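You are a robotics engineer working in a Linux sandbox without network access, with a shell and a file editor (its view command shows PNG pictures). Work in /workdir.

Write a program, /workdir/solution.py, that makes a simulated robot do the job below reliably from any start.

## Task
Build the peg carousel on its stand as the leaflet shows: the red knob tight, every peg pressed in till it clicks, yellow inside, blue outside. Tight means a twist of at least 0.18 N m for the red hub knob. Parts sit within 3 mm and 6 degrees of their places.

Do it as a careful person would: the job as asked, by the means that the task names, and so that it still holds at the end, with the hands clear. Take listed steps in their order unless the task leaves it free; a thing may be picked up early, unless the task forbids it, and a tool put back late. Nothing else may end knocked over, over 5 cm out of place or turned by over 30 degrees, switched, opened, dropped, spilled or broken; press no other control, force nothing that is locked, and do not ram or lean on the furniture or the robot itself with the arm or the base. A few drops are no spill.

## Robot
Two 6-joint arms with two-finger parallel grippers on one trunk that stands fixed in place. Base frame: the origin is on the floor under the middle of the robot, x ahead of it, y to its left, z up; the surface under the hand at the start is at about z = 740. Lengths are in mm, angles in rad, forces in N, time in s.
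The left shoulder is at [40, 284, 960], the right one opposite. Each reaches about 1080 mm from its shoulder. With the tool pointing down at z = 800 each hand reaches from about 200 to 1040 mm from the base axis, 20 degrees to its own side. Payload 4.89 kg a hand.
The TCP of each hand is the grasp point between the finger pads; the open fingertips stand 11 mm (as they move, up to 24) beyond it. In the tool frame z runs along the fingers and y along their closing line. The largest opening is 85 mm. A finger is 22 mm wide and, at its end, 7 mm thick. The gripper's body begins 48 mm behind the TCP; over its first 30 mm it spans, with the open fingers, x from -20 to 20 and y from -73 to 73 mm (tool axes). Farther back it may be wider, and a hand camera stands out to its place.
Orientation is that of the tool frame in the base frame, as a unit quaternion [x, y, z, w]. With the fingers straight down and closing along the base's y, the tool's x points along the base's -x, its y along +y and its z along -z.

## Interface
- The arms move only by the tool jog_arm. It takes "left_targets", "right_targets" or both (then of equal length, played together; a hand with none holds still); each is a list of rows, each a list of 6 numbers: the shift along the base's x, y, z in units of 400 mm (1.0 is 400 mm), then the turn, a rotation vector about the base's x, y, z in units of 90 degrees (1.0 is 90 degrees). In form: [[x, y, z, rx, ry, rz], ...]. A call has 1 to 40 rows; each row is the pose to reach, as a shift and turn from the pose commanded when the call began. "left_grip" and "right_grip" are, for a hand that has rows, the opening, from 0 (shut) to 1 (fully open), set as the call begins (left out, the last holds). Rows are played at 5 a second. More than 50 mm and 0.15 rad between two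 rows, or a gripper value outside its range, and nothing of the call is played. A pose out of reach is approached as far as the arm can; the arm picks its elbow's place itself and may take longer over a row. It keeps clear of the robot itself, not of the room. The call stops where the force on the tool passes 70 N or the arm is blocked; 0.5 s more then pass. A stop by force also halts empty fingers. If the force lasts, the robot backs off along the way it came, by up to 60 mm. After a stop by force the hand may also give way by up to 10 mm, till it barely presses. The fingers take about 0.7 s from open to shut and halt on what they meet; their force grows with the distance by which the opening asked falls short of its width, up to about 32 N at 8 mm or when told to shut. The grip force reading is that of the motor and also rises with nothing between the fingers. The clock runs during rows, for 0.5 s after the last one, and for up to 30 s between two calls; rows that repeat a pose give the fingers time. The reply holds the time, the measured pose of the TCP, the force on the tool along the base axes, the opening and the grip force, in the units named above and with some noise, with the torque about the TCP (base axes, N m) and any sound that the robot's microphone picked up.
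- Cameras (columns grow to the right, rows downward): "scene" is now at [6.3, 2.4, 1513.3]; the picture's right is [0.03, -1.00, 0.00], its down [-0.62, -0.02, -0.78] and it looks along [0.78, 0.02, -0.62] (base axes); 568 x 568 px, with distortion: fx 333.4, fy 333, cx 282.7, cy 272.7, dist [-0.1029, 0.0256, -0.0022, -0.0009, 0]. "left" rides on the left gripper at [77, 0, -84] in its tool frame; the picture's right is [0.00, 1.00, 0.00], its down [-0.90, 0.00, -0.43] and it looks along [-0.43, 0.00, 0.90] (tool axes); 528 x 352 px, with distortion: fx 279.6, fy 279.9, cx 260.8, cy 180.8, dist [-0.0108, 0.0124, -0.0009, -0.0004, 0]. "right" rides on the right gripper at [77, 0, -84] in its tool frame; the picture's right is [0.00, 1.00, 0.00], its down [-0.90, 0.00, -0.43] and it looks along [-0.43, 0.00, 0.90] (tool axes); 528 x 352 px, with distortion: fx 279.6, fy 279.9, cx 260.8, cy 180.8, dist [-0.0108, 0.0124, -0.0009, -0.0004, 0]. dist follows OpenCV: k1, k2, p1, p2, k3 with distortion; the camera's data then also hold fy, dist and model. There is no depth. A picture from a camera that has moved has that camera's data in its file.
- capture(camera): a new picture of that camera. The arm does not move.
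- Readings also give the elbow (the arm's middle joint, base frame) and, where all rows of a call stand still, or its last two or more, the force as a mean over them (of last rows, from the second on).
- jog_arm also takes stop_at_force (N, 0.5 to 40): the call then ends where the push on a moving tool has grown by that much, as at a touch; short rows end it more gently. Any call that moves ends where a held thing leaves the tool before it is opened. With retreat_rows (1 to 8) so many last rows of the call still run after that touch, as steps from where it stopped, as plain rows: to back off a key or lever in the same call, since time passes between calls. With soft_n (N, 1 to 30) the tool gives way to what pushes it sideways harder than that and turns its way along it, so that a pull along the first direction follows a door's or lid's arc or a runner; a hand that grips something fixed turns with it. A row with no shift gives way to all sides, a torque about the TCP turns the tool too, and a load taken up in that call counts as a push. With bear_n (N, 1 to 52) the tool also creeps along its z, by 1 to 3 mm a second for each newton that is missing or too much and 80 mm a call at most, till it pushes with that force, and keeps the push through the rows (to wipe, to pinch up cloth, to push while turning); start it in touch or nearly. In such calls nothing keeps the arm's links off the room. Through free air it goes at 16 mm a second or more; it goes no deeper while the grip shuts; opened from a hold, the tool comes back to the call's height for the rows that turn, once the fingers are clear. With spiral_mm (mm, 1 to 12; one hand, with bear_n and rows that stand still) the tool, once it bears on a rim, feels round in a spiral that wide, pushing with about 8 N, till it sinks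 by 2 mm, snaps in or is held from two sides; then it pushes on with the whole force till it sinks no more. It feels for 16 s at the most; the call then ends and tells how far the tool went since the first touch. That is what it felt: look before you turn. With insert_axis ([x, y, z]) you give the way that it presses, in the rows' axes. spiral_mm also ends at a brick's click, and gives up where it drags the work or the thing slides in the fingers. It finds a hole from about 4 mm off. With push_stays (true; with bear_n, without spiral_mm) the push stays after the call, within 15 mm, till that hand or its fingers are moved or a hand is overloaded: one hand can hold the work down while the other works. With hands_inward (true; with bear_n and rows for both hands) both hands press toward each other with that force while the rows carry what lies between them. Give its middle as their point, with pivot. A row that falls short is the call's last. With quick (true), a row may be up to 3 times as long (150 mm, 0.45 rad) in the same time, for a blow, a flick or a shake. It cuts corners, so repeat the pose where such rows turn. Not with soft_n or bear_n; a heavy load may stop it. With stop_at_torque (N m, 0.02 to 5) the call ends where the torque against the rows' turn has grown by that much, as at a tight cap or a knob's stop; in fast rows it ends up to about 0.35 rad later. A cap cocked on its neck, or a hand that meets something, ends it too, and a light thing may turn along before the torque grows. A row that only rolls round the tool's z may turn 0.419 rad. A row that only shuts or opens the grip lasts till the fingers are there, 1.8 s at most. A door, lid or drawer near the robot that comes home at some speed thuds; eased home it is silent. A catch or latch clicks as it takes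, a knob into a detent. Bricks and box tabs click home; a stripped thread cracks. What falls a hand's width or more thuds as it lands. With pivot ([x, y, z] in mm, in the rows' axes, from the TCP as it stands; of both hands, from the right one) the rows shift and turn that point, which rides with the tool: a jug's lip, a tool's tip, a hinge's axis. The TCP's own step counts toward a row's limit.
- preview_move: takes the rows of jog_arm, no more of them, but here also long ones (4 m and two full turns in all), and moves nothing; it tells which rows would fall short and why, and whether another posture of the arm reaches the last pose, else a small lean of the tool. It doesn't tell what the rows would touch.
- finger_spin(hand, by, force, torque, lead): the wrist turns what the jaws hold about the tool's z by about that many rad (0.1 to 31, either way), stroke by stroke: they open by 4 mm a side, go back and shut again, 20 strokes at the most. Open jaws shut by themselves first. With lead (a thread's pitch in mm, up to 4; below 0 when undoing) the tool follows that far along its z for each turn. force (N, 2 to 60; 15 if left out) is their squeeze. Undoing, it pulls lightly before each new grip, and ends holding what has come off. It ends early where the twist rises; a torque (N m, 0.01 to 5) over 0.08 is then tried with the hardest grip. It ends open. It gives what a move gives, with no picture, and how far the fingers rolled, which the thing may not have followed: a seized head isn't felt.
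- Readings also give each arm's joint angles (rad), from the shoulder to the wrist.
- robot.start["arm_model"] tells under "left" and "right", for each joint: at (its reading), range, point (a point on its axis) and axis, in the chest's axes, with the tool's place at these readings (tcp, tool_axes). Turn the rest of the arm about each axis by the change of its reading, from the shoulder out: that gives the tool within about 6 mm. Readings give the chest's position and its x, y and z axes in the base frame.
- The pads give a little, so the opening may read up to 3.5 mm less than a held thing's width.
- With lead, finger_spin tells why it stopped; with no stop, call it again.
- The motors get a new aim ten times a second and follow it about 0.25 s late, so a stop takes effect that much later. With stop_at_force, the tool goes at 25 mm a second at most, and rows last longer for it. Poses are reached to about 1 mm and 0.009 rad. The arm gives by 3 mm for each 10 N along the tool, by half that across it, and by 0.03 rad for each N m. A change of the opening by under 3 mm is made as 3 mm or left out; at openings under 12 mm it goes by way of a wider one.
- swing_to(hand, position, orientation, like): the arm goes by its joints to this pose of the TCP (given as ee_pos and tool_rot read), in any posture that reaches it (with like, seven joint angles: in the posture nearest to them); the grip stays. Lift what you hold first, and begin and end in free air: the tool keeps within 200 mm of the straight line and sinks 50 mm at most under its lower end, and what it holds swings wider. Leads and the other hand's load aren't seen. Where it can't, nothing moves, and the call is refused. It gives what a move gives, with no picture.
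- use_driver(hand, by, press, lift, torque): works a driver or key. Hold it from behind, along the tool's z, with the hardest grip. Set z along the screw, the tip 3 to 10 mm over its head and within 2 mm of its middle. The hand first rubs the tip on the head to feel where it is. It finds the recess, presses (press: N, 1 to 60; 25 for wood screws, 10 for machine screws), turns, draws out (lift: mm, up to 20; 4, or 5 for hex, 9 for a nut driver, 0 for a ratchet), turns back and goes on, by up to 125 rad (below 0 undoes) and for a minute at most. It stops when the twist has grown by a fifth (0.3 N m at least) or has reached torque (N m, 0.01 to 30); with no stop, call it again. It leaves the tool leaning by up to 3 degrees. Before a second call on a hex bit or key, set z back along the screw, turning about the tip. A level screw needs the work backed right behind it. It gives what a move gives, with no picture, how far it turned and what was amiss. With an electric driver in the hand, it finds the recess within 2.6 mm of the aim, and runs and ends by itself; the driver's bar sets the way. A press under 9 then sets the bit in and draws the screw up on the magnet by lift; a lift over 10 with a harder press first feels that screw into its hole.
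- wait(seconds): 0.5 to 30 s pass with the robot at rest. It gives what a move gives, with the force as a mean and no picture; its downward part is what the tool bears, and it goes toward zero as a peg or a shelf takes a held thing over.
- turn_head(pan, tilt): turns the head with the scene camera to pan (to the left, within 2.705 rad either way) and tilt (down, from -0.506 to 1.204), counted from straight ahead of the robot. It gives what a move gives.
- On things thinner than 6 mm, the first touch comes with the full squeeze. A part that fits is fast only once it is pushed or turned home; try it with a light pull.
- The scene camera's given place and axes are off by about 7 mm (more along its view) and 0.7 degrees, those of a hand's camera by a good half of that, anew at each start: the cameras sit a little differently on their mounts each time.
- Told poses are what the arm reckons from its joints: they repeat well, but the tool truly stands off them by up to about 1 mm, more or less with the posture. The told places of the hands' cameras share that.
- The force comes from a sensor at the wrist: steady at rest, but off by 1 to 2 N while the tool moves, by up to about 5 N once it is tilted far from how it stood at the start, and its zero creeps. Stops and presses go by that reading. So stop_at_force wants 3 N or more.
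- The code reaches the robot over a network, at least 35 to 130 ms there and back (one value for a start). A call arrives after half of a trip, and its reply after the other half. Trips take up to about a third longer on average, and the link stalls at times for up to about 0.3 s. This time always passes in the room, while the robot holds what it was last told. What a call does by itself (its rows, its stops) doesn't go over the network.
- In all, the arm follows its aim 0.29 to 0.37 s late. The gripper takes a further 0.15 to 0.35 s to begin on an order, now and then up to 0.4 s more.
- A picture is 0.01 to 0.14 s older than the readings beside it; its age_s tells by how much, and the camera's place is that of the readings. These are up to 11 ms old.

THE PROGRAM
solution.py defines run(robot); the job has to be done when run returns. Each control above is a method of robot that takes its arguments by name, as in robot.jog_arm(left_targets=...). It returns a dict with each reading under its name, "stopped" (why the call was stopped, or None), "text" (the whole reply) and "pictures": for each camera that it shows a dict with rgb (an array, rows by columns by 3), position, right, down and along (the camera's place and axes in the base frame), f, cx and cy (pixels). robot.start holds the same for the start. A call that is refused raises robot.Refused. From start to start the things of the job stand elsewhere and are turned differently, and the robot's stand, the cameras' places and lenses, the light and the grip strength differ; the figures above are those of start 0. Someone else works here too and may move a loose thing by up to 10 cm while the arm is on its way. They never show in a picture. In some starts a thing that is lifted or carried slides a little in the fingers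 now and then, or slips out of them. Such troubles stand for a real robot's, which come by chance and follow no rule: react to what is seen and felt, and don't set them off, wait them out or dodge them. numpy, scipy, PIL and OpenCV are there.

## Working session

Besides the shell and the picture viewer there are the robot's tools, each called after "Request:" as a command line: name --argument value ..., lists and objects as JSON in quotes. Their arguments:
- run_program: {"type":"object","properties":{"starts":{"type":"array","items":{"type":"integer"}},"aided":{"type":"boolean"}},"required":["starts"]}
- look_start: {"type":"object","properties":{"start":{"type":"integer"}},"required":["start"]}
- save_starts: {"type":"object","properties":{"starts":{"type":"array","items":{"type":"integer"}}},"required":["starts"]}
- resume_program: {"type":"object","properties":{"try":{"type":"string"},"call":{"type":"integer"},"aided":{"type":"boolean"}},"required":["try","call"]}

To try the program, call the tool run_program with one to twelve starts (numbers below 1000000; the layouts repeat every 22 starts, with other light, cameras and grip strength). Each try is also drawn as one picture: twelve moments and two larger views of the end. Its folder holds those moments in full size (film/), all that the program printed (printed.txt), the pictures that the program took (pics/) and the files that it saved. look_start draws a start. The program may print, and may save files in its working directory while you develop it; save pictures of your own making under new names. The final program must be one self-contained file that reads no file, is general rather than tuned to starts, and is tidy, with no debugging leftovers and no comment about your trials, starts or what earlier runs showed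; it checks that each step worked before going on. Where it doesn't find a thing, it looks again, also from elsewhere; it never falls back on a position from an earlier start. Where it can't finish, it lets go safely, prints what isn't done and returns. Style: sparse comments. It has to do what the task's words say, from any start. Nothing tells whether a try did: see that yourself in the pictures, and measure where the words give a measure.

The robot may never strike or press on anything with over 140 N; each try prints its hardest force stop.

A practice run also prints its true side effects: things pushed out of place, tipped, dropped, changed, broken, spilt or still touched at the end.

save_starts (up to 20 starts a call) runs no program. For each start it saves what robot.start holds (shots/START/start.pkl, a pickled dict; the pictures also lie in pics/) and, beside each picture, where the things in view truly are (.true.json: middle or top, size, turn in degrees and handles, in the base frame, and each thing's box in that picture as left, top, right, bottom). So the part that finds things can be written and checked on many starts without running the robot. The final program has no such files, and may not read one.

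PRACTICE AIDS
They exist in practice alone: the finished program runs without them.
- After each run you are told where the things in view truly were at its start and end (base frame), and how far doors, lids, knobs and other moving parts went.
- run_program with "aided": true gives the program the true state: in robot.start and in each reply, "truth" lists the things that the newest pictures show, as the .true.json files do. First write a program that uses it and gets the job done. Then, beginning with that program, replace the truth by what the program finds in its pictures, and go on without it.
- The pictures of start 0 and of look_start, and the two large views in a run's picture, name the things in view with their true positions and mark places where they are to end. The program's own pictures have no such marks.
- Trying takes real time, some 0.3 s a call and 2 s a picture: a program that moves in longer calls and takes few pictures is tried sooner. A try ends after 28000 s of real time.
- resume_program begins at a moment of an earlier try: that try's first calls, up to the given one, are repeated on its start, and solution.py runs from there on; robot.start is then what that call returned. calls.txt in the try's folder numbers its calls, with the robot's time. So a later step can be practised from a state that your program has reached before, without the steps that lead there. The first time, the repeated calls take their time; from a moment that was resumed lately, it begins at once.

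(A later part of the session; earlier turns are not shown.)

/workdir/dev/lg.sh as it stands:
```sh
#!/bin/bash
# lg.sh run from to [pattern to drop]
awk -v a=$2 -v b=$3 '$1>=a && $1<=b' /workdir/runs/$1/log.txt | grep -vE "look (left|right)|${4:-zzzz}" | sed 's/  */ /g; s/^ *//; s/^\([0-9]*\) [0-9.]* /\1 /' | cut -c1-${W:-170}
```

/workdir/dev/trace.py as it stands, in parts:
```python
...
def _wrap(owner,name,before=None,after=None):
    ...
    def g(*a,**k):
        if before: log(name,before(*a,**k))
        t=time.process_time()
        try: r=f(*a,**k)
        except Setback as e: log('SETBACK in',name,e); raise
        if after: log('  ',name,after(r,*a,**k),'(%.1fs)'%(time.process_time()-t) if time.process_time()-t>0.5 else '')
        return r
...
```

Request:
run_program --starts '[26,28,32,33,35,37,39,31,36,40,41,24]'

```text
start 26: the program ran to its end; ended at 1190 s after 638 calls; force stops 0; side effects: none; picture: runs/021_start26/film.png
truly, at the start (base frame, mm): carousel arm middle [666.0, 363.0, 748.0], turned -60.0 degrees; carousel arm middle [738.0, 396.0, 748.0], turned -90.0 degrees; carousel arm middle [790.0, 421.0, 748.0], turned -85.0 degrees; carousel arm middle [835.0, 415.0, 748.0], turned -79.0 degrees; carousel arm middle [878.0, 406.0, 748.0], turned -83.0 degrees; carousel arm middle [916.0, 397.0, 748.0], turned -83.0 degrees; locking disc middle [983.0, -151.0, 748.0], turned -87.0 degrees; red hub knob middle [1074.0, -173.0, 749.0], turned -104.0 degrees; yellow swivel peg middle [706.0, -215.0, 784.0], turned -65.0 degrees; yellow swivel peg middle [827.0, -330.0, 784.0], turned -65.0 degrees; yellow swivel peg middle [837.0, -210.0, 784.0], turned -65.0 degrees; yellow swivel peg middle [751.0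, -309.0, 784.0], turned -65.0 degrees; yellow swivel peg middle [760.0, -189.0, 784.0], turned -65.0 degrees; yellow swivel peg middle [881.0, -304.0, 784.0], turned -65.0 degrees; blue swivel peg middle [783.0, -236.0, 784.0], turned -65.0 degrees; blue swivel peg middle [728.0, -262.0, 784.0], turned -65.0 degrees
truly, at the end (base frame, mm): carousel arm middle [912.0, 148.0, 837.0], turned 38.0 degrees; carousel arm middle [753.0, 130.0, 837.0], turned 157.0 degrees; carousel arm middle [923.0, 56.0, 837.0], turned -22.0 degrees; carousel arm middle [849.0, 0.0, 837.0], turned -83.0 degrees; carousel arm middle [764.0, 37.0, 837.0], turned -143.0 degrees; carousel arm middle [828.0, 185.0, 837.0], turned 96.0 degrees; locking disc middle [838.0, 92.0, 853.0], turned -69.0 degrees; red hub knob middle [838.0, 92.0, 870.0], turned -111.0 degrees; yellow swivel peg middle [827.0, 187.0, 873.0], turned -83.0 degrees; yellow swivel peg middle [751.0, 130.0, 873.0], turned -23.0 degrees; yellow swivel peg middle [925.0, 55.0, 873.0], turned -24.0 degrees; yellow swivel peg middle [762.0, 36.0, 873.0], turned 36.0 degrees; yellow swivel peg middle [914.0, 150.0, 873.0], turned 37.0 degrees; yellow swivel peg middle [849.0, -2.0, 873.0], turned -83.0 degrees; blue swivel peg middle [961.0, 186.0, 873.0], turned 37.0 degrees; blue swivel peg middle [821.0, 247.0, 873.0], turned -83.0 degrees
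The carousel is built.

start 28: the program ran to its end; ended at 1114 s after 588 calls; force stops 0; side effects: none; picture: runs/021_start28/film.png
truly, at the start (base frame, mm): carousel arm middle [650.0, 196.0, 748.0], turned -76.0 degrees; carousel arm middle [750.0, 266.0, 748.0], turned -93.0 degrees; carousel arm middle [805.0, 290.0, 748.0], turned -88.0 degrees; carousel arm middle [852.0, 320.0, 748.0], turned -87.0 degrees; carousel arm middle [986.0, 289.0, 748.0], turned -83.0 degrees; carousel arm middle [898.0, 272.0, 748.0], turned -87.0 degrees; locking disc middle [1035.0, -210.0, 748.0], turned -117.0 degrees; red hub knob middle [1047.0, -341.0, 749.0], turned -105.0 degrees; yellow swivel peg middle [665.0, -251.0, 784.0], turned -80.0 degrees; yellow swivel peg middle [752.0, -394.0, 784.0], turned -80.0 degrees; yellow swivel peg middle [792.0, -281.0, 784.0], turned -80.0 degrees; yellow swivel peg middle [683.0, -353.0, 784.0], turned -80.0 degrees; yellow swivel peg middle [724.0, -240.0, 784.0], turned -80.0 degrees; yellow swivel peg middle [811.0, -383.0, 784.0], turned -80.0 degrees; blue swivel peg middle [733.0, -291.0, 784.0], turned -80.0 degrees; blue swivel peg middle [674.0, -302.0, 784.0], turned -80.0 degrees
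truly, at the end (base frame, mm): carousel arm middle [820.0, 103.0, 837.0], turned 92.0 degrees; carousel arm middle [740.0, 53.0, 837.0], turned 153.0 degrees; carousel arm middle [901.0, 60.0, 837.0], turned 33.0 degrees; carousel arm middle [826.0, -83.0, 837.0], turned -88.0 degrees; carousel arm middle [904.0, -34.0, 837.0], turned -28.0 degrees; carousel arm middle [743.0, -40.0, 837.0], turned -148.0 degrees; locking disc middle [822.0, 10.0, 853.0], turned -110.0 degrees; red hub knob middle [823.0, 10.0, 870.0], turned -158.0 degrees; yellow swivel peg middle [826.0, -85.0, 873.0], turned 92.0 degrees; yellow swivel peg middle [738.0, 54.0, 873.0], turned -28.0 degrees; yellow swivel peg middle [906.0, -35.0, 873.0], turned -28.0 degrees; yellow swivel peg middle [742.0, -41.0, 873.0], turned 32.0 degrees; yellow swivel peg middle [820.0, 105.0, 873.0], turned -87.0 degrees; yellow swivel peg middle [902.0, 61.0, 873.0], turned 32.0 degrees; blue swivel peg middle [953.0, 93.0, 873.0], turned 32.0 degrees; blue swivel peg middle [818.0, 164.0, 873.0], turned -88.0 degrees
The carousel is built.

start 32: the program ran to its end; ended at 1075 s after 540 calls; force stops 0; side effects: none; picture: runs/021_start32/film.png
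truly, at the start (base frame, mm): carousel arm middle [715.0, 285.0, 748.0], turned -80.0 degrees; carousel arm middle [769.0, 300.0, 748.0], turned -86.0 degrees; carousel arm middle [804.0, 277.0, 748.0], turned -87.0 degrees; carousel arm middle [841.0, 386.0, 748.0], turned -80.0 degrees; carousel arm middle [900.0, 400.0, 748.0], turned -85.0 degrees; carousel arm middle [949.0, 321.0, 748.0], turned -88.0 degrees; locking disc middle [1078.0, -180.0, 748.0], turned -77.0 degrees; red hub knob middle [933.0, -258.0, 749.0], turned -75.0 degrees; yellow swivel peg middle [659.0, -154.0, 784.0], turned -77.0 degrees; yellow swivel peg middle [752.0, -293.0, 784.0], turned -77.0 degrees; yellow swivel peg middle [787.0, -178.0, 784.0], turned -77.0 degrees; yellow swivel peg middle [682.0, -255.0, 784.0], turned -77.0 degrees; yellow swivel peg middle [717.0, -141.0, 784.0], turned -77.0 degrees; yellow swivel peg middle [810.0, -279.0, 784.0], turned -77.0 degrees; blue swivel peg middle [729.0, -191.0, 784.0], turned -77.0 degrees; blue swivel peg middle [670.0, -205.0, 784.0], turned -77.0 degrees
truly, at the end (base frame, mm): carousel arm middle [844.0, 153.0, 837.0], turned 93.0 degrees; carousel arm middle [766.0, 102.0, 837.0], turned 154.0 degrees; carousel arm middle [770.0, 10.0, 837.0], turned -147.0 degrees; carousel arm middle [854.0, -33.0, 837.0], turned -86.0 degrees; carousel arm middle [931.0, 18.0, 837.0], turned -27.0 degrees; carousel arm middle [926.0, 111.0, 837.0], turned 34.0 degrees; locking disc middle [848.0, 60.0, 853.0], turned -78.0 degrees; red hub knob middle [848.0, 60.0, 870.0], turned -62.0 degrees; yellow swivel peg middle [844.0, 155.0, 873.0], turned -87.0 degrees; yellow swivel peg middle [854.0, -35.0, 873.0], turned 93.0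 degrees; yellow swivel peg middle [769.0, 9.0, 873.0], turned 32.0 degrees; yellow swivel peg middle [928.0, 112.0, 873.0], turned 33.0 degrees; yellow swivel peg middle [764.0, 103.0, 873.0], turned -28.0 degrees; yellow swivel peg middle [933.0, 17.0, 873.0], turned -27.0 degrees; blue swivel peg middle [840.0, 215.0, 873.0], turned -87.0 degrees; blue swivel peg middle [710.0, 130.0, 873.0], turned -27.0 degrees
The carousel is built.

start 33: the program ran to its end; ended at 1258 s after 634 calls; force stops 0; side effects: none; picture: runs/021_start33/film.png
truly, at the start (base frame, mm): carousel arm middle [671.0, 234.0, 748.0], turned -125.0 degrees; carousel arm middle [776.0, 277.0, 748.0], turned -86.0 degrees; carousel arm middle [814.0, 343.0, 748.0], turned -89.0 degrees; carousel arm middle [853.0, 276.0, 748.0], turned -91.0 degrees; carousel arm middle [900.0, 335.0, 748.0], turned -85.0 degrees; carousel arm middle [946.0, 301.0, 748.0], turned -93.0 degrees; locking disc middle [1035.0, -219.0, 748.0], turned -83.0 degrees; red hub knob middle [956.0, -344.0, 749.0], turned -112.0 degrees; yellow swivel peg middle [652.0, -215.0, 784.0], turned -68.0 degrees; yellow swivel peg middle [767.0, -336.0, 784.0], turned -68.0 degrees; yellow swivel peg middle [783.0, -217.0, 784.0], turned -68.0 degrees; yellow swivel peg middle [691.0, -311.0, 784.0], turned -68.0 degrees; yellow swivel peg middle [707.0, -192.0, 784.0], turned -68.0 degrees; yellow swivel peg middle [822.0, -313.0, 784.0], turned -68.0 degrees; blue swivel peg middle [727.0, -240.0, 784.0], turned -68.0 degrees; blue swivel peg middle [672.0, -263.0, 784.0], turned -68.0 degrees
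truly, at the end (base frame, mm): carousel arm middle [915.0, -7.0, 837.0], turned -28.0 degrees; carousel arm middle [832.0, 131.0, 837.0], turned 92.0 degrees; carousel arm middle [752.0, 82.0, 837.0], turned 152.0 degrees; carousel arm middle [836.0, -55.0, 837.0], turned -88.0 degrees; carousel arm middle [755.0, -11.0, 837.0], turned -148.0 degrees; carousel arm middle [913.0, 86.0, 837.0], turned 32.0 degrees; locking disc middle [835.0, 38.0, 853.0], turned -81.0 degrees; red hub knob middle [834.0, 37.0, 870.0], turned -141.0 degrees; yellow swivel peg middle [831.0, 133.0, 873.0], turned -88.0 degrees; yellow swivel peg middle [917.0, -8.0, 873.0], turned -29.0 degrees; yellow swivel peg middle [753.0, -12.0, 873.0], turned 31.0 degrees; yellow swivel peg middle [915.0, 87.0, 873.0], turned 32.0 degrees; yellow swivel peg middle [750.0, 83.0, 873.0], turned -29.0 degrees; yellow swivel peg middle [836.0, -57.0, 873.0], turned 91.0 degrees; blue swivel peg middle [966.0, 119.0, 873.0], turned 32.0 degrees; blue swivel peg middle [830.0, 193.0, 873.0], turned -88.0 degrees
The carousel is built.

start 35: the program ran to its end; ended at 1081 s after 549 calls; force stops 0; side effects: none; picture: runs/021_start35/film.png
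truly, at the start (base frame, mm): carousel arm middle [650.0, 433.0, 748.0], turned -97.0 degrees; carousel arm middle [707.0, 433.0, 748.0], turned -79.0 degrees; carousel arm middle [760.0, 359.0, 748.0], turned -82.0 degrees; carousel arm middle [800.0, 470.0, 748.0], turned -93.0 degrees; carousel arm middle [855.0, 446.0, 748.0], turned -79.0 degrees; carousel arm middle [902.0, 449.0, 748.0], turned -79.0 degrees; locking disc middle [963.0, -131.0, 748.0], turned -74.0 degrees; red hub knob middle [1077.0, -151.0, 749.0], turned -86.0 degrees; yellow swivel peg middle [722.0, -105.0, 784.0], turned -76.0 degrees; yellow swivel peg middle [819.0, -241.0, 784.0], turned -76.0 degrees; yellow swivel peg middle [851.0, -125.0, 784.0], turned -76.0 degrees; yellow swivel peg middle [748.0, -205.0, 784.0], turned -76.0 degrees; yellow swivel peg middle [780.0, -90.0, 784.0], turned -76.0 degrees; yellow swivel peg middle [877.0, -226.0, 784.0], turned -76.0 degrees; blue swivel peg middle [793.0, -140.0, 784.0], turned -76.0 degrees; blue swivel peg middle [735.0, -155.0, 784.0], turned -76.0 degrees
truly, at the end (base frame, mm): carousel arm middle [738.0, 151.0, 837.0], turned 159.0 degrees; carousel arm middle [911.0, 83.0, 837.0], turned -21.0 degrees; carousel arm middle [897.0, 175.0, 837.0], turned 39.0 degrees; carousel arm middle [751.0, 60.0, 837.0], turned -142.0 degrees; carousel arm middle [811.0, 209.0, 837.0], turned 99.0 degrees; carousel arm middle [838.0, 25.0, 837.0], turned -81.0 degrees; locking disc middle [824.0, 118.0, 853.0], turned -61.0 degrees; red hub knob middle [825.0, 118.0, 870.0], turned -60.0 degrees; yellow swivel peg middle [810.0, 211.0, 873.0], turned -81.0 degrees; yellow swivel peg middle [899.0, 176.0, 873.0], turned 38.0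 degrees; yellow swivel peg middle [749.0, 59.0, 873.0], turned 38.0 degrees; yellow swivel peg middle [913.0, 83.0, 873.0], turned -22.0 degrees; yellow swivel peg middle [736.0, 152.0, 873.0], turned -22.0 degrees; yellow swivel peg middle [839.0, 23.0, 873.0], turned 99.0 degrees; blue swivel peg middle [680.0, 173.0, 873.0], turned -21.0 degrees; blue swivel peg middle [801.0, 271.0, 873.0], turned -82.0 degrees
The carousel is built.

start 37: the program ran to its end; ended at 940 s after 531 calls; force stops 0; side effects: none; picture: runs/021_start37/film.png
truly, at the start (base frame, mm): carousel arm middle [710.0, 215.0, 748.0], turned -114.0 degrees; carousel arm middle [786.0, 323.0, 748.0], turned -95.0 degrees; carousel arm middle [833.0, 266.0, 748.0], turned -94.0 degrees; carousel arm middle [874.0, 273.0, 748.0], turned -91.0 degrees; carousel arm middle [923.0, 272.0, 748.0], turned -88.0 degrees; carousel arm middle [1029.0, 267.0, 748.0], turned -67.0 degrees; locking disc middle [977.0, -215.0, 748.0], turned -66.0 degrees; red hub knob middle [1010.0, -348.0, 749.0], turned -93.0 degrees; yellow swivel peg middle [747.0, -272.0, 784.0], turned -122.0 degrees; yellow swivel peg middle [714.0, -436.0, 784.0], turned -122.0 degrees; yellow swivel peg middle [820.0, -380.0, 784.0], turned -122.0 degrees; yellow swivel peg middle [691.0, -360.0, 784.0], turned -122.0 degrees; yellow swivel peg middle [798.0, -304.0, 784.0], turned -122.0 degrees; yellow swivel peg middle [765.0, -468.0, 784.0], turned -122.0 degrees; blue swivel peg middle [770.0, -348.0, 784.0], turned -122.0 degrees; blue swivel peg middle [719.0, -316.0, 784.0], turned -122.0 degrees
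truly, at the end (base frame, mm): carousel arm middle [756.0, 15.0, 837.0], turned 148.0 degrees; carousel arm middle [916.0, 12.0, 837.0], turned 30.0 degrees; carousel arm middle [753.0, -79.0, 837.0], turned -151.0 degrees; carousel arm middle [836.0, 59.0, 837.0], turned 90.0 degrees; carousel arm middle [915.0, -81.0, 837.0], turned -30.0 degrees; carousel arm middle [832.0, -127.0, 837.0], turned -91.0 degrees; locking disc middle [835.0, -34.0, 853.0], turned -115.0 degrees; red hub knob middle [835.0, -33.0, 870.0], turned -120.0 degrees; yellow swivel peg middle [752.0, -80.0, 873.0], turned -151.0 degrees; yellow swivel peg middle [836.0, 61.0, 873.0], turned -91.0 degrees; yellow swivel peg middle [754.0, 16.0, 873.0], turned 149.0 degrees; yellow swivel peg middle [832.0, -129.0, 873.0], turned -92.0 degrees; yellow swivel peg middle [916.0, -82.0, 873.0], turned 149.0 degrees; yellow swivel peg middle [918.0, 13.0, 873.0], turned -150.0 degrees; blue swivel peg middle [837.0, 121.0, 873.0], turned -91.0 degrees; blue swivel peg middle [831.0, -189.0, 873.0], turned -91.0 degrees
The carousel is built.

start 39: the program ran to its end; ended at 1055 s after 541 calls; force stops 0; side effects: none; picture: runs/021_start39/film.png
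truly, at the start (base frame, mm): carousel arm middle [722.0, 167.0, 748.0], turned -111.0 degrees; carousel arm middle [820.0, 168.0, 748.0], turned -95.0 degrees; carousel arm middle [859.0, 124.0, 748.0], turned -102.0 degrees; carousel arm middle [924.0, 147.0, 748.0], turned -103.0 degrees; carousel arm middle [955.0, 124.0, 748.0], turned -102.0 degrees; carousel arm middle [1010.0, -13.0, 748.0], turned -86.0 degrees; locking disc middle [888.0, -406.0, 748.0], turned -71.0 degrees; red hub knob middle [863.0, -524.0, 749.0], turned -78.0 degrees; yellow swivel peg middle [622.0, -383.0, 784.0], turned -107.0 degrees; yellow swivel peg middle [632.0, -550.0, 784.0], turned -107.0 degrees; yellow swivel peg middle [721.0, -469.0, 784.0], turned -107.0 degrees; yellow swivel peg middle [591.0, -482.0, 784.0], turned -107.0 degrees; yellow swivel peg middle [679.0, -401.0, 784.0], turned -107.0 degrees; yellow swivel peg middle [690.0, -568.0, 784.0], turned -107.0 degrees; blue swivel peg middle [663.0, -451.0, 784.0], turned -107.0 degrees; blue swivel peg middle [606.0, -433.0, 784.0], turned -107.0 degrees
truly, at the end (base frame, mm): carousel arm middle [907.0, -131.0, 837.0], turned 18.0 degrees; carousel arm middle [749.0, -98.0, 837.0], turned 139.0 degrees; carousel arm middle [730.0, -188.0, 837.0], turned -162.0 degrees; carousel arm middle [888.0, -222.0, 837.0], turned -42.0 degrees; carousel arm middle [839.0, -69.0, 837.0], turned 77.0 degrees; carousel arm middle [800.0, -251.0, 837.0], turned -101.0 degrees; locking disc middle [819.0, -159.0, 853.0], turned -50.0 degrees; red hub knob middle [819.0, -160.0, 870.0], turned -64.0 degrees; yellow swivel peg middle [889.0, -224.0, 873.0], turned 138.0 degrees; yellow swivel peg middle [800.0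, -253.0, 873.0], turned 78.0 degrees; yellow swivel peg middle [909.0, -130.0, 873.0], turned -162.0 degrees; yellow swivel peg middle [728.0, -189.0, 873.0], turned 17.0 degrees; yellow swivel peg middle [748.0, -96.0, 873.0], turned 138.0 degrees; yellow swivel peg middle [839.0, -67.0, 873.0], turned 78.0 degrees; blue swivel peg middle [788.0, -312.0, 873.0], turned -101.0 degrees; blue swivel peg middle [934.0, -264.0, 873.0], turned 138.0 degrees
The carousel is built.

start 31: the program ran to its end; ended at 1077 s after 548 calls; force stops 0; side effects: none; picture: runs/021_start31/film.png
truly, at the start (base frame, mm): carousel arm middle [743.0, 101.0, 748.0], turned -123.0 degrees; carousel arm middle [826.0, 125.0, 748.0], turned -90.0 degrees; carousel arm middle [887.0, 110.0, 748.0], turned -104.0 degrees; carousel arm middle [924.0, 107.0, 748.0], turned -103.0 degrees; carousel arm middle [948.0, 36.0, 748.0], turned -104.0 degrees; carousel arm middle [1013.0, 58.0, 748.0], turned -112.0 degrees; locking disc middle [899.0, -418.0, 748.0], turned -120.0 degrees; red hub knob middle [839.0, -563.0, 749.0], turned -95.0 degrees; yellow swivel peg middle [605.0, -434.0, 784.0], turned -74.0 degrees; yellow swivel peg middle [705.0, -568.0, 784.0], turned -74.0 degrees; yellow swivel peg middle [735.0, -451.0, 784.0], turned -74.0 degrees; yellow swivel peg middle [633.0, -534.0, 784.0], turned -74.0 degrees; yellow swivel peg middle [663.0, -417.0, 784.0], turned -74.0 degrees; yellow swivel peg middle [763.0, -551.0, 784.0], turned -74.0 degrees; blue swivel peg middle [677.0, -468.0, 784.0], turned -74.0 degrees; blue swivel peg middle [619.0, -484.0, 784.0], turned -74.0 degrees
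truly, at the end (base frame, mm): carousel arm middle [915.0, -156.0, 837.0], turned 18.0 degrees; carousel arm middle [759.0, -122.0, 837.0], turned 137.0 degrees; carousel arm middle [739.0, -214.0, 837.0], turned -161.0 degrees; carousel arm middle [896.0, -247.0, 837.0], turned -42.0 degrees; carousel arm middle [806.0, -276.0, 837.0], turned -103.0 degrees; carousel arm middle [846.0, -94.0, 837.0], turned 79.0 degrees; locking disc middle [827.0, -185.0, 853.0], turned -110.0 degrees; red hub knob middle [827.0, -185.0, 870.0], turned -83.0 degrees; yellow swivel peg middle [806.0, -278.0, 873.0], turned 78.0 degrees; yellow swivel peg middle [846.0, -92.0, 873.0], turned 77.0 degrees; yellow swivel peg middle [898.0, -249.0, 873.0], turned -42.0 degrees; yellow swivel peg middle [737.0, -214.0, 873.0], turned 17.0 degrees; yellow swivel peg middle [917.0, -156.0, 873.0], turned 18.0 degrees; yellow swivel peg middle [757.0, -121.0, 873.0], turned -42.0 degrees; blue swivel peg middle [975.0, -137.0, 873.0], turned 18.0 degrees; blue swivel peg middle [943.0, -288.0, 873.0], turned -42.0 degrees
The carousel is built.

start 36: the program ran to its end; ended at 1295 s after 717 calls; force stops 0; side effects: none; picture: runs/021_start36/film.png
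truly, at the start (base frame, mm): carousel arm middle [680.0, 95.0, 748.0], turned -103.0 degrees; carousel arm middle [815.0, 125.0, 748.0], turned -94.0 degrees; carousel arm middle [862.0, 124.0, 748.0], turned -100.0 degrees; carousel arm middle [930.0, 186.0, 748.0], turned -99.0 degrees; carousel arm middle [961.0, 124.0, 748.0], turned -98.0 degrees; carousel arm middle [1042.0, 147.0, 748.0], turned -100.0 degrees; locking disc middle [905.0, -426.0, 748.0], turned -68.0 degrees; red hub knob middle [788.0, -526.0, 749.0], turned -86.0 degrees; yellow swivel peg middle [643.0, -286.0, 784.0], turned -114.0 degrees; yellow swivel peg middle [634.0, -452.0, 784.0], turned -114.0 degrees; yellow swivel peg middle [731.0, -382.0, 784.0], turned -114.0 degrees; yellow swivel peg middle [600.0, -380.0, 784.0], turned -114.0 degrees; yellow swivel peg middle [698.0, -310.0, 784.0], turned -114.0 degrees; yellow swivel peg middle [688.0, -477.0, 784.0], turned -114.0 degrees; blue swivel peg middle [677.0, -358.0, 784.0], turned -114.0 degrees; blue swivel peg middle [622.0, -333.0, 784.0], turned -114.0 degrees
truly, at the end (base frame, mm): carousel arm middle [902.0, -215.0, 837.0], turned -41.0 degrees; carousel arm middle [764.0, -92.0, 837.0], turned 138.0 degrees; carousel arm middle [744.0, -183.0, 837.0], turned -162.0 degrees; carousel arm middle [851.0, -63.0, 837.0], turned 79.0 degrees; carousel arm middle [921.0, -125.0, 837.0], turned 19.0 degrees; carousel arm middle [813.0, -245.0, 837.0], turned -102.0 degrees; locking disc middle [833.0, -155.0, 853.0], turned -60.0 degrees; red hub knob middle [833.0, -154.0, 870.0], turned -84.0 degrees; yellow swivel peg middle [762.0, -90.0, 873.0], turned 139.0 degrees; yellow swivel peg middle [904.0, -217.0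, 873.0], turned 138.0 degrees; yellow swivel peg middle [851.0, -61.0, 873.0], turned -102.0 degrees; yellow swivel peg middle [923.0, -124.0, 873.0], turned -163.0 degrees; yellow swivel peg middle [742.0, -183.0, 873.0], turned -162.0 degrees; yellow swivel peg middle [813.0, -247.0, 873.0], turned -102.0 degrees; blue swivel peg middle [718.0, -50.0, 873.0], turned 138.0 degrees; blue swivel peg middle [863.0, -2.0, 873.0], turned -102.0 degrees
The carousel is built.

start 40: the program ran to its end; ended at 1063 s after 568 calls; force stops 0; side effects: none; picture: runs/021_start40/film.png
truly, at the start (base frame, mm): carousel arm middle [746.0, 215.0, 748.0], turned -62.0 degrees; carousel arm middle [830.0, 246.0, 748.0], turned -98.0 degrees; carousel arm middle [872.0, 240.0, 748.0], turned -94.0 degrees; carousel arm middle [919.0, 270.0, 748.0], turned -97.0 degrees; carousel arm middle [1042.0, 165.0, 748.0], turned -85.0 degrees; carousel arm middle [971.0, 209.0, 748.0], turned -96.0 degrees; locking disc middle [945.0, -270.0, 748.0], turned -81.0 degrees; red hub knob middle [919.0, -415.0, 749.0], turned -134.0 degrees; yellow swivel peg middle [726.0, -256.0, 784.0], turned -117.0 degrees; yellow swivel peg middle [709.0, -422.0, 784.0], turned -117.0 degrees; yellow swivel peg middle [809.0, -356.0, 784.0], turned -117.0 degrees; yellow swivel peg middle [679.0, -349.0, 784.0], turned -117.0 degrees; yellow swivel peg middle [779.0, -283.0, 784.0], turned -117.0 degrees; yellow swivel peg middle [762.0, -449.0, 784.0], turned -117.0 degrees; blue swivel peg middle [756.0, -329.0, 784.0], turned -117.0 degrees; blue swivel peg middle [702.0, -302.0, 784.0], turned -117.0 degrees
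truly, at the end (base frame, mm): carousel arm middle [773.0, -23.0, 837.0], turned 145.0 degrees; carousel arm middle [858.0, 15.0, 837.0], turned 84.0 degrees; carousel arm middle [764.0, -115.0, 837.0], turned -156.0 degrees; carousel arm middle [923.0, -132.0, 837.0], turned -36.0 degrees; carousel arm middle [933.0, -39.0, 837.0], turned 24.0 degrees; locking disc middle [848.0, -77.0, 853.0], turned -44.0 degrees; red hub knob middle [848.0, -77.0, 870.0], turned -123.0 degrees; yellow swivel peg middle [771.0, -22.0, 873.0], turned 143.0 degrees; yellow swivel peg middle [858.0, 17.0, 873.0], turned -97.0 degrees; yellow swivel peg middle [935.0, -38.0, 873.0], turned -156.0 degrees; yellow swivel peg middle [837.0, -172.0, 873.0], turned -95.0 degrees; yellow swivel peg middle [762.0, -116.0, 873.0], turned -156.0 degrees; yellow swivel peg middle [925.0, -133.0, 873.0], turned 144.0 degrees; blue swivel peg middle [722.0, 13.0, 873.0], turned 145.0 degrees; blue swivel peg middle [973.0, -169.0, 873.0], turned 144.0 degrees; blue swivel peg middle [864.0, 77.0, 873.0], turned -96.0 degrees
The carousel is built.

start 41: the program ran to its end; ended at 1139 s after 553 calls; force stops 0; side effects: none; picture: runs/021_start41/film.png
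truly, at the start (base frame, mm): carousel arm middle [629.0, 302.0, 748.0], turned -113.0 degrees; carousel arm middle [738.0, 251.0, 748.0], turned -86.0 degrees; carousel arm middle [784.0, 319.0, 748.0], turned -89.0 degrees; carousel arm middle [832.0, 332.0, 748.0], turned -91.0 degrees; carousel arm middle [873.0, 349.0, 748.0], turned -86.0 degrees; carousel arm middle [929.0, 375.0, 748.0], turned -97.0 degrees; locking disc middle [1001.0, -198.0, 748.0], turned -101.0 degrees; red hub knob middle [1054.0, -312.0, 749.0], turned -78.0 degrees; yellow swivel peg middle [700.0, -238.0, 784.0], turned -82.0 degrees; yellow swivel peg middle [782.0, -383.0, 784.0], turned -82.0 degrees; yellow swivel peg middle [826.0, -272.0, 784.0], turned -82.0 degrees; yellow swivel peg middle [715.0, -341.0, 784.0], turned -82.0 degrees; yellow swivel peg middle [759.0, -229.0, 784.0], turned -82.0 degrees; yellow swivel peg middle [841.0, -375.0, 784.0], turned -82.0 degrees; blue swivel peg middle [767.0, -281.0, 784.0], turned -82.0 degrees; blue swivel peg middle [707.0, -289.0, 784.0], turned -82.0 degrees
truly, at the end (base frame, mm): carousel arm middle [735.0, 79.0, 837.0], turned 154.0 degrees; carousel arm middle [896.0, 90.0, 837.0], turned 34.0 degrees; carousel arm middle [825.0, -55.0, 837.0], turned -86.0 degrees; carousel arm middle [741.0, -13.0, 837.0], turned -147.0 degrees; carousel arm middle [813.0, 131.0, 837.0], turned 94.0 degrees; carousel arm middle [902.0, -3.0, 837.0], turned -26.0 degrees; locking disc middle [819.0, 38.0, 853.0], turned -89.0 degrees; red hub knob middle [818.0, 38.0, 870.0], turned -92.0 degrees; yellow swivel peg middle [813.0, 133.0, 873.0], turned -87.0 degrees; yellow swivel peg middle [739.0, -14.0, 873.0], turned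 33.0 degrees; yellow swivel peg middle [904.0, -4.0, 873.0], turned 153.0 degrees; yellow swivel peg middle [734.0, 80.0, 873.0], turned -27.0 degrees; yellow swivel peg middle [897.0, 91.0, 873.0], turned 34.0 degrees; yellow swivel peg middle [825.0, -57.0, 873.0], turned 93.0 degrees; blue swivel peg middle [829.0, -117.0, 873.0], turned 94.0 degrees; blue swivel peg middle [809.0, 193.0, 873.0], turned -86.0 degrees
The carousel is built.

start 24: the program ran to its end; ended at 299 s after 170 calls; force stops 0; side effects: none; picture: runs/021_start24/film.png
truly, at the start (base frame, mm): carousel arm middle [592.0, 419.0, 748.0], turned -79.0 degrees; carousel arm middle [673.0, 410.0, 748.0], turned -62.0 degrees; carousel arm middle [733.0, 463.0, 748.0], turned -82.0 degrees; carousel arm middle [769.0, 477.0, 748.0], turned -81.0 degrees; carousel arm middle [837.0, 399.0, 748.0], turned -73.0 degrees; carousel arm middle [871.0, 461.0, 748.0], turned -80.0 degrees; locking disc middle [1024.0, -48.0, 748.0], turned -54.0 degrees; red hub knob middle [1051.0, -196.0, 749.0], turned -109.0 degrees; yellow swivel peg middle [724.0, -84.0, 784.0], turned -88.0 degrees; yellow swivel peg middle [789.0, -238.0, 784.0], turned -88.0 degrees; yellow swivel peg middle [846.0, -132.0, 784.0], turned -88.0 degrees; yellow swivel peg middle [727.0, -188.0, 784.0], turned -88.0 degrees; yellow swivel peg middle [784.0, -82.0, 784.0], turned -88.0 degrees; yellow swivel peg middle [849.0, -236.0, 784.0], turned -88.0 degrees; blue swivel peg middle [786.0, -134.0, 784.0], turned -88.0 degrees; blue swivel peg middle [726.0, -136.0, 784.0], turned -88.0 degrees
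truly, at the end (base frame, mm): carousel arm middle [824.0, 47.0, 837.0], turned -79.0 degrees; carousel arm middle [895.0, 108.0, 837.0], turned -19.0 degrees; carousel arm middle [736.0, 78.0, 837.0], turned -139.0 degrees; carousel arm middle [790.0, 230.0, 837.0], turned 100.0 degrees; carousel arm middle [878.0, 199.0, 837.0], turned 40.0 degrees; carousel arm middle [720.0, 170.0, 837.0], turned 160.0 degrees; locking disc middle [806.0, 138.0, 853.0], turned -46.0 degrees; red hub knob middle [1136.0, -231.0, 749.0], turned -111.0 degrees; yellow swivel peg middle [724.0, -84.0, 784.0], turned -88.0 degrees; yellow swivel peg middle [789.0, -238.0, 784.0], turned -88.0 degrees; yellow swivel peg middle [846.0, -132.0, 784.0], turned -88.0 degrees; yellow swivel peg middle [727.0, -188.0, 784.0], turned -88.0 degrees; yellow swivel peg middle [784.0, -82.0, 784.0], turned -88.0 degrees; yellow swivel peg middle [849.0, -236.0, 784.0], turned -88.0 degrees; blue swivel peg middle [786.0, -134.0, 784.0], turned -88.0 degrees; blue swivel peg middle [726.0, -136.0, 784.0], turned -88.0 degrees
Not done: no red knob can be found and reached; 1 x red knob not fitted; 6 x yellow peg not fitted; 6 x blue peg not fitted.
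```

```bash
cd /workdir; W=125 dev/lg.sh 021_start24 150 170 "fit_pose|spot_stray|recover|search" | head -24; for d in runs/021*; do echo "== $d $(grep -c 'heard.*snap' $d/log.txt) clicks"; grep -E "SETBACK in (fit_part|inspect|recover)|left the tool|drag PLAN|spiral|push_home|put_away|thud" $d/log.txt | sed 's/  */ /g; s/SETBACK in//' | cut -c1-90 | head -8; grep ARMS $d/log.txt | tail -1 | sed 's/  */ /g'; done
```

```text
150 jog_ r 1 {'right_grip': 0.52} p [800.8, 136.8, 875.7] F [-1.1, 1.1, 0.1] o 43.9 
151 jog_ r 4 p [779.2, 126.3, 909.1] F [-0.9, 1.1, 0.0] o 43.9 
152 fit disc share 0.81 moved [-0.64 0.17 0. ] rpy[ 0. 0. -2.9]
152 fit_part ('knob', 'red') =====
152 stopover PLAN red knob [1050. -196. 752.] True 
152 pick right red knob rest 0 [1049.87 -195.61 740. ] rpy[0. 0. 6.2] lean 25
153 jog_ r 17 p [1031.0, -201.4, 801.0] F [-0.7, 0.3, 0.4] o 43.9 
154 fit knob share 0.00 moved [0. 0. 0.] rpy[0. 0. 0.]
154 SETBACK in pick the red knob is not where it was
154 SETBACK in fit_part the red knob is not where it was
155 jog_ r 7 p [951.3, -217.9, 939.5] F [-0.6, 0.5, -0.4] o 44.4 
156 jog_ r 1 {'right_grip': 1.0} p [951.4, -217.9, 939.5] F [-0.5, 0.5, -0.5] o 85.2 
157 notice loose {'arm': 0, 'disc': 0, 'knob': 1, 'peg': 12}
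157 fit_part ('knob', 'red') =====
157 stopover PLAN red knob [1135. -230. 752.] False 
157 clearing PLAN red knob [1135. -230. 752.] False 
157 drag 
157 drag PLAN red knob [1135. -230. 752.] False 
157 SETBACK in fit_part no red knob can be found and reached
158 jog_ r 22 p [1066.8, -285.2, 945.3] F [-1.5, 0.6, -0.2] o 85.2 
159 jog_ r 2 p [1067.8, -286.8, 945.6] F [-0.6, 1.0, -0.6] o 85.2 
160 notice loose {'arm': 0, 'disc': 0, 'knob': 1, 'peg': 12}
160 fit_part ('knob', 'red') =====
160 stopover PLAN red knob [1136. -229. 752.] False 
== runs/021_start24 0 clicks
 154 272.2  fit_part the red knob is not where it was
 157 276.1 drag PLAN red knob [1135. -230. 752.] False 
 157 276.1  fit_part no red knob can be found and reached
 160 283.0 drag PLAN red knob [1136. -229. 752.] False 
 160 283.0  fit_part no red knob can be found and reached
 162 285.4 drag PLAN red knob [1136. -229. 752.] False 
 162 285.4  fit_part no red knob can be found and reached
 164 287.7 drag PLAN red knob [1136. -229. 752.] False 
== runs/021_start26 12 clicks
 122 211.5  fit_part the white arm is not where it was
 295 647.6 jog_ l 22 p [746.5, -176.5, 934.6] F [0.0, -0.1, 0.1] o 0.0 stopped in row 5 (l
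 295 647.6  fit_part the left hand was stopped on its way
 524 1018.2 jog_ l 2 {'bear_n': 6, 'spiral_mm': 3, 'insert_axis': [0, 0, -1]} p [955.5, 18
 636 1182.8 inspect ARMS [ 0.4 0.1 0.5 -0.5 0.3 0.2] (1.7s)
== runs/021_start28 12 clicks
 586 1106.0 inspect ARMS [-0.3 0.7 0.7 0.5 0.4 -0.2] (1.5s)
== runs/021_start31 12 clicks
 124 244.1 drag PLAN white arm [948. 37. 746.] True 
 151 301.8 drag PLAN white arm [1014. 60. 746.] True 
 161 327.1 drag PLAN white arm [952. 96. 746.] True 
 547 1070.2 inspect ARMS [ 0.4 -0.2 0.9 0.6 -0.9 0.9] (1.8s)
== runs/021_start32 12 clicks
 538 1066.8 inspect ARMS [ 0. -0.1 0.5 0.4 -0.2 0.1] (1.6s)
== runs/021_start33 12 clicks
 48 87.8 jog_ l 2 {'stop_at_force': 20} p [774.3, 303.4, 788.8] F [0.4, -1.0, -0.3] o 0.0 
 48 87.8  fit_part the white arm did not come up
 550 1099.4 jog_ l 17 p [873.7, -180.7, 910.2] F [0.6, -0.8, 1.7] o 0.0 stopped in row 11 
 550 1099.4  fit_part the left hand was stopped on its way
 632 1249.1 inspect ARMS [-0.3 0. 0.4 0.2 0.2 0.3] (1.7s)
== runs/021_start35 12 clicks
 85 157.1 jog_ l 2 {'stop_at_force': 20} p [850.3, 472.6, 788.3] F [-0.2, 0.2, -0.8] o 0.0
 85 157.1  fit_part the white arm did not come up
 547 1073.8 inspect ARMS [ 0. 0.5 0.1 -0.6 -0.1 0.4] (1.5s)
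== runs/021_start36 12 clicks
 92 167.7 jog_ l 21 p [865.4, 141.0, 939.4] F [-0.8, -0.2, -0.4] o 0.0 heard: thud | stopp
 92 167.7  fit_part the left hand was stopped on its way
 133 239.5 drag PLAN white arm [961. 124. 746.] True 
 159 287.8 drag PLAN white arm [1042. 146. 746.] True 
 168 309.9 drag PLAN white arm [977. 184. 746.] True 
 716 1288.2 inspect ARMS [ 0.3 -0.5 1. -0.6 0.3 0.1] (1.8s)
== runs/021_start37 12 clicks
 42 76.1  fit_part the white arm is not where it was
 529 932.6 inspect ARMS [-0.3 0.6 0.5 1. 0.2 0.9] (1.8s)
== runs/021_start39 12 clicks
 109 205.3 drag PLAN white arm [955. 124. 746.] True 
 120 228.8  fit_part the white arm is not where it was
 139 261.3 drag PLAN white arm [1009. -13. 746.] True 
 540 1048.3 inspect ARMS [-0.4 0.3 -0.2 -0.4 -0.9 0.4] (1.5s)
== runs/021_start40 12 clicks
 103 188.8 drag PLAN white arm [970. 209. 746.] True 
 127 231.3 drag PLAN white arm [1042. 165. 746.] True 
 134 244.4 drag PLAN white arm [1062. 75. 746.] True 
 566 1055.6 inspect ARMS [0.8 0.1 0.3 0.8 0.4 0.2] (1.7s)
== runs/021_start41 12 clicks
 87 167.7 jog_ l 2 {'bear_n': 6, 'spiral_mm': 3, 'insert_axis': [0, 0, -1]} p [823.0, -25.
 333 754.5 jog_ r 20 p [827.1, -264.1, 939.6] F [-0.3, -1.6, -1.1] o 0.0 stopped in row 6 
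 333 754.5  fit_part the right hand was stopped on its way
 504 1057.3 jog_ r 2 {'bear_n': 6, 'spiral_mm': 3, 'insert_axis': [0, 0, -1]} p [951.2, -2
 551 1130.9 inspect ARMS [ 0.2 -0.3 -0.3 -0.9 -0.7 -0.5] (1.8s)
```

```bash
cd /workdir && nproc; ls -d runs/*/states.pkl | cut -d/ -f2 | tr '\n' ' '; for f in $(grep -l "is not where it was" runs/0*/log.txt); do awk -v f=${f:5:12} '/ pick /{match($0,/\[[^]]*\] rpy\[[^]]*\]/); q=substr($0,RSTART,RLENGTH); gsub(/  +/," ",q); p=$5" "$6; k++} /SETBACK in pick.*not where/{print f,$1,"pick#",k,p,q}' $f; done; cat dev/t7.py
```

```text
2
013_start3 013_start5 013_start7 014_start10 014_start11 014_start4 014_start6 015_start10 015_start13 015_start15 015_start17 015_start2 015_start6 016_start2 017_start2 018_start10 018_start13 018_start15 018_start17 018_start6 019_start17 020_start17 021_start24 021_start26 021_start28 021_start31 021_start32 021_start33 021_start35 021_start36 021_start37 021_start39 021_start40 021_start41 011_start5/l 43 pick# 2 pick the 
014_start11/ 72 pick# 4 pick the 
014_start11/ 404 pick# 23 pick the 
014_start11/ 580 pick# 29 pick the 
014_start11/ 624 pick# 31 pick the 
014_start11/ 709 pick# 33 pick the 
014_start11/ 753 pick# 35 pick the 
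014_start4/l 541 pick# 28 pick the 
014_start4/l 563 pick# 30 pick the 
014_start4/l 585 pick# 32 pick the 
014_start4/l 825 pick# 36 pick the 
014_start4/l 875 pick# 40 pick the 
014_start4/l 897 pick# 42 pick the 
014_start4/l 919 pick# 44 pick the 
014_start6/l 225 pick# 14 pick the 
014_start6/l 276 pick# 18 pick the 
014_start6/l 280 pick# 20 pick the 
014_start6/l 284 pick# 22 pick the 
014_start6/l 288 pick# 24 pick the 
015_start10/ 49 pick# 2 pick the 
015_start15/ 358 pick# 20 pick the 
015_start6/l 748 pick# 39 pick the 
018_start13/ 1091 pick# 45 pick the 
018_start6/l 77 pick# 4 pick the 
018_start6/l 360 pick# 21 pick the 
018_start6/l 407 pick# 24 pick the 
021_start24/ 154 pick# 9 pick the 
021_start26/ 122 pick# 7 pick the 
021_start37/ 42 pick# 2 pick the 
021_start39/ 120 pick# 6 pick the 
exec(open('dev/data.py').read())
def desc(w): return f"{w.hand.side[0]}{np.arcsin((w.part.pose@w.grasp)[2,0])/-DEG:.0f}"
for s in map(int,sys.argv[1:]) if len(sys.argv)>1 else STARTS:
    B,P,V=bench_of(s); H=B.stand.pose; print(s,B.missing(),end='')
    for h in B.holes():
        if not B.peg_in(h): B.things.append(Thing('peg',h,'yellow' if len(B.all('peg','yellow'))<6 else 'blue'))
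    def step(kind,colour,groups,upright=False):
        out=[]; t0=time.time()
        while groups and B.loose(kind,colour) and len(out)<12:
            goals=[g for G in groups for g in G]; L=B.loose(kind,colour)
            M=[m for t in L if (m:=P.carry(t,goals,upright))]; bias=lambda t:(kind=="peg")*min(np.linalg.norm(t.middle-B.stand.middle),270)
            if M:
                m=min(M,key=lambda m:m.cost+bias(m.part)); out.append(desc(m)); m.part.pose=m.goal; m.part.fitted_to=B.stand; groups=[G for G in groups if not any(g is m.goal for g in G)]; continue
            if m:=next(filter(None,(P.stopover(t,goals,upright) for t in L)),None): out.append('via:'+desc(m)); m.part.pose=m.goal
            elif m:=next(filter(None,map(P.drag,L)),None): out.append(f'drag:{m[0].kind}{m[3][:2].round()}'); B.move(m[0],shifted(m[0].pose,m[3]))
            else: out.append('STUCK'); break
        print(' |',kind,*out,'%.0fs'%(time.time()-t0),end='',flush=True)
    A=[p@flat(PIN_CIRCLE,0,0) for p in turned_round(H,6)]
    step('arm',None,[[a] for a in A]); step('disc',None,[turned_round(H@flat(0,0,15),16)]); step('knob',None,[turned_round(H@flat(0,0,31),16)],True)
    for c,x in SOCKETS.items(): step('peg',c,[turned_round(a@flat(x,0,6),2) for a in A])
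    print()
```

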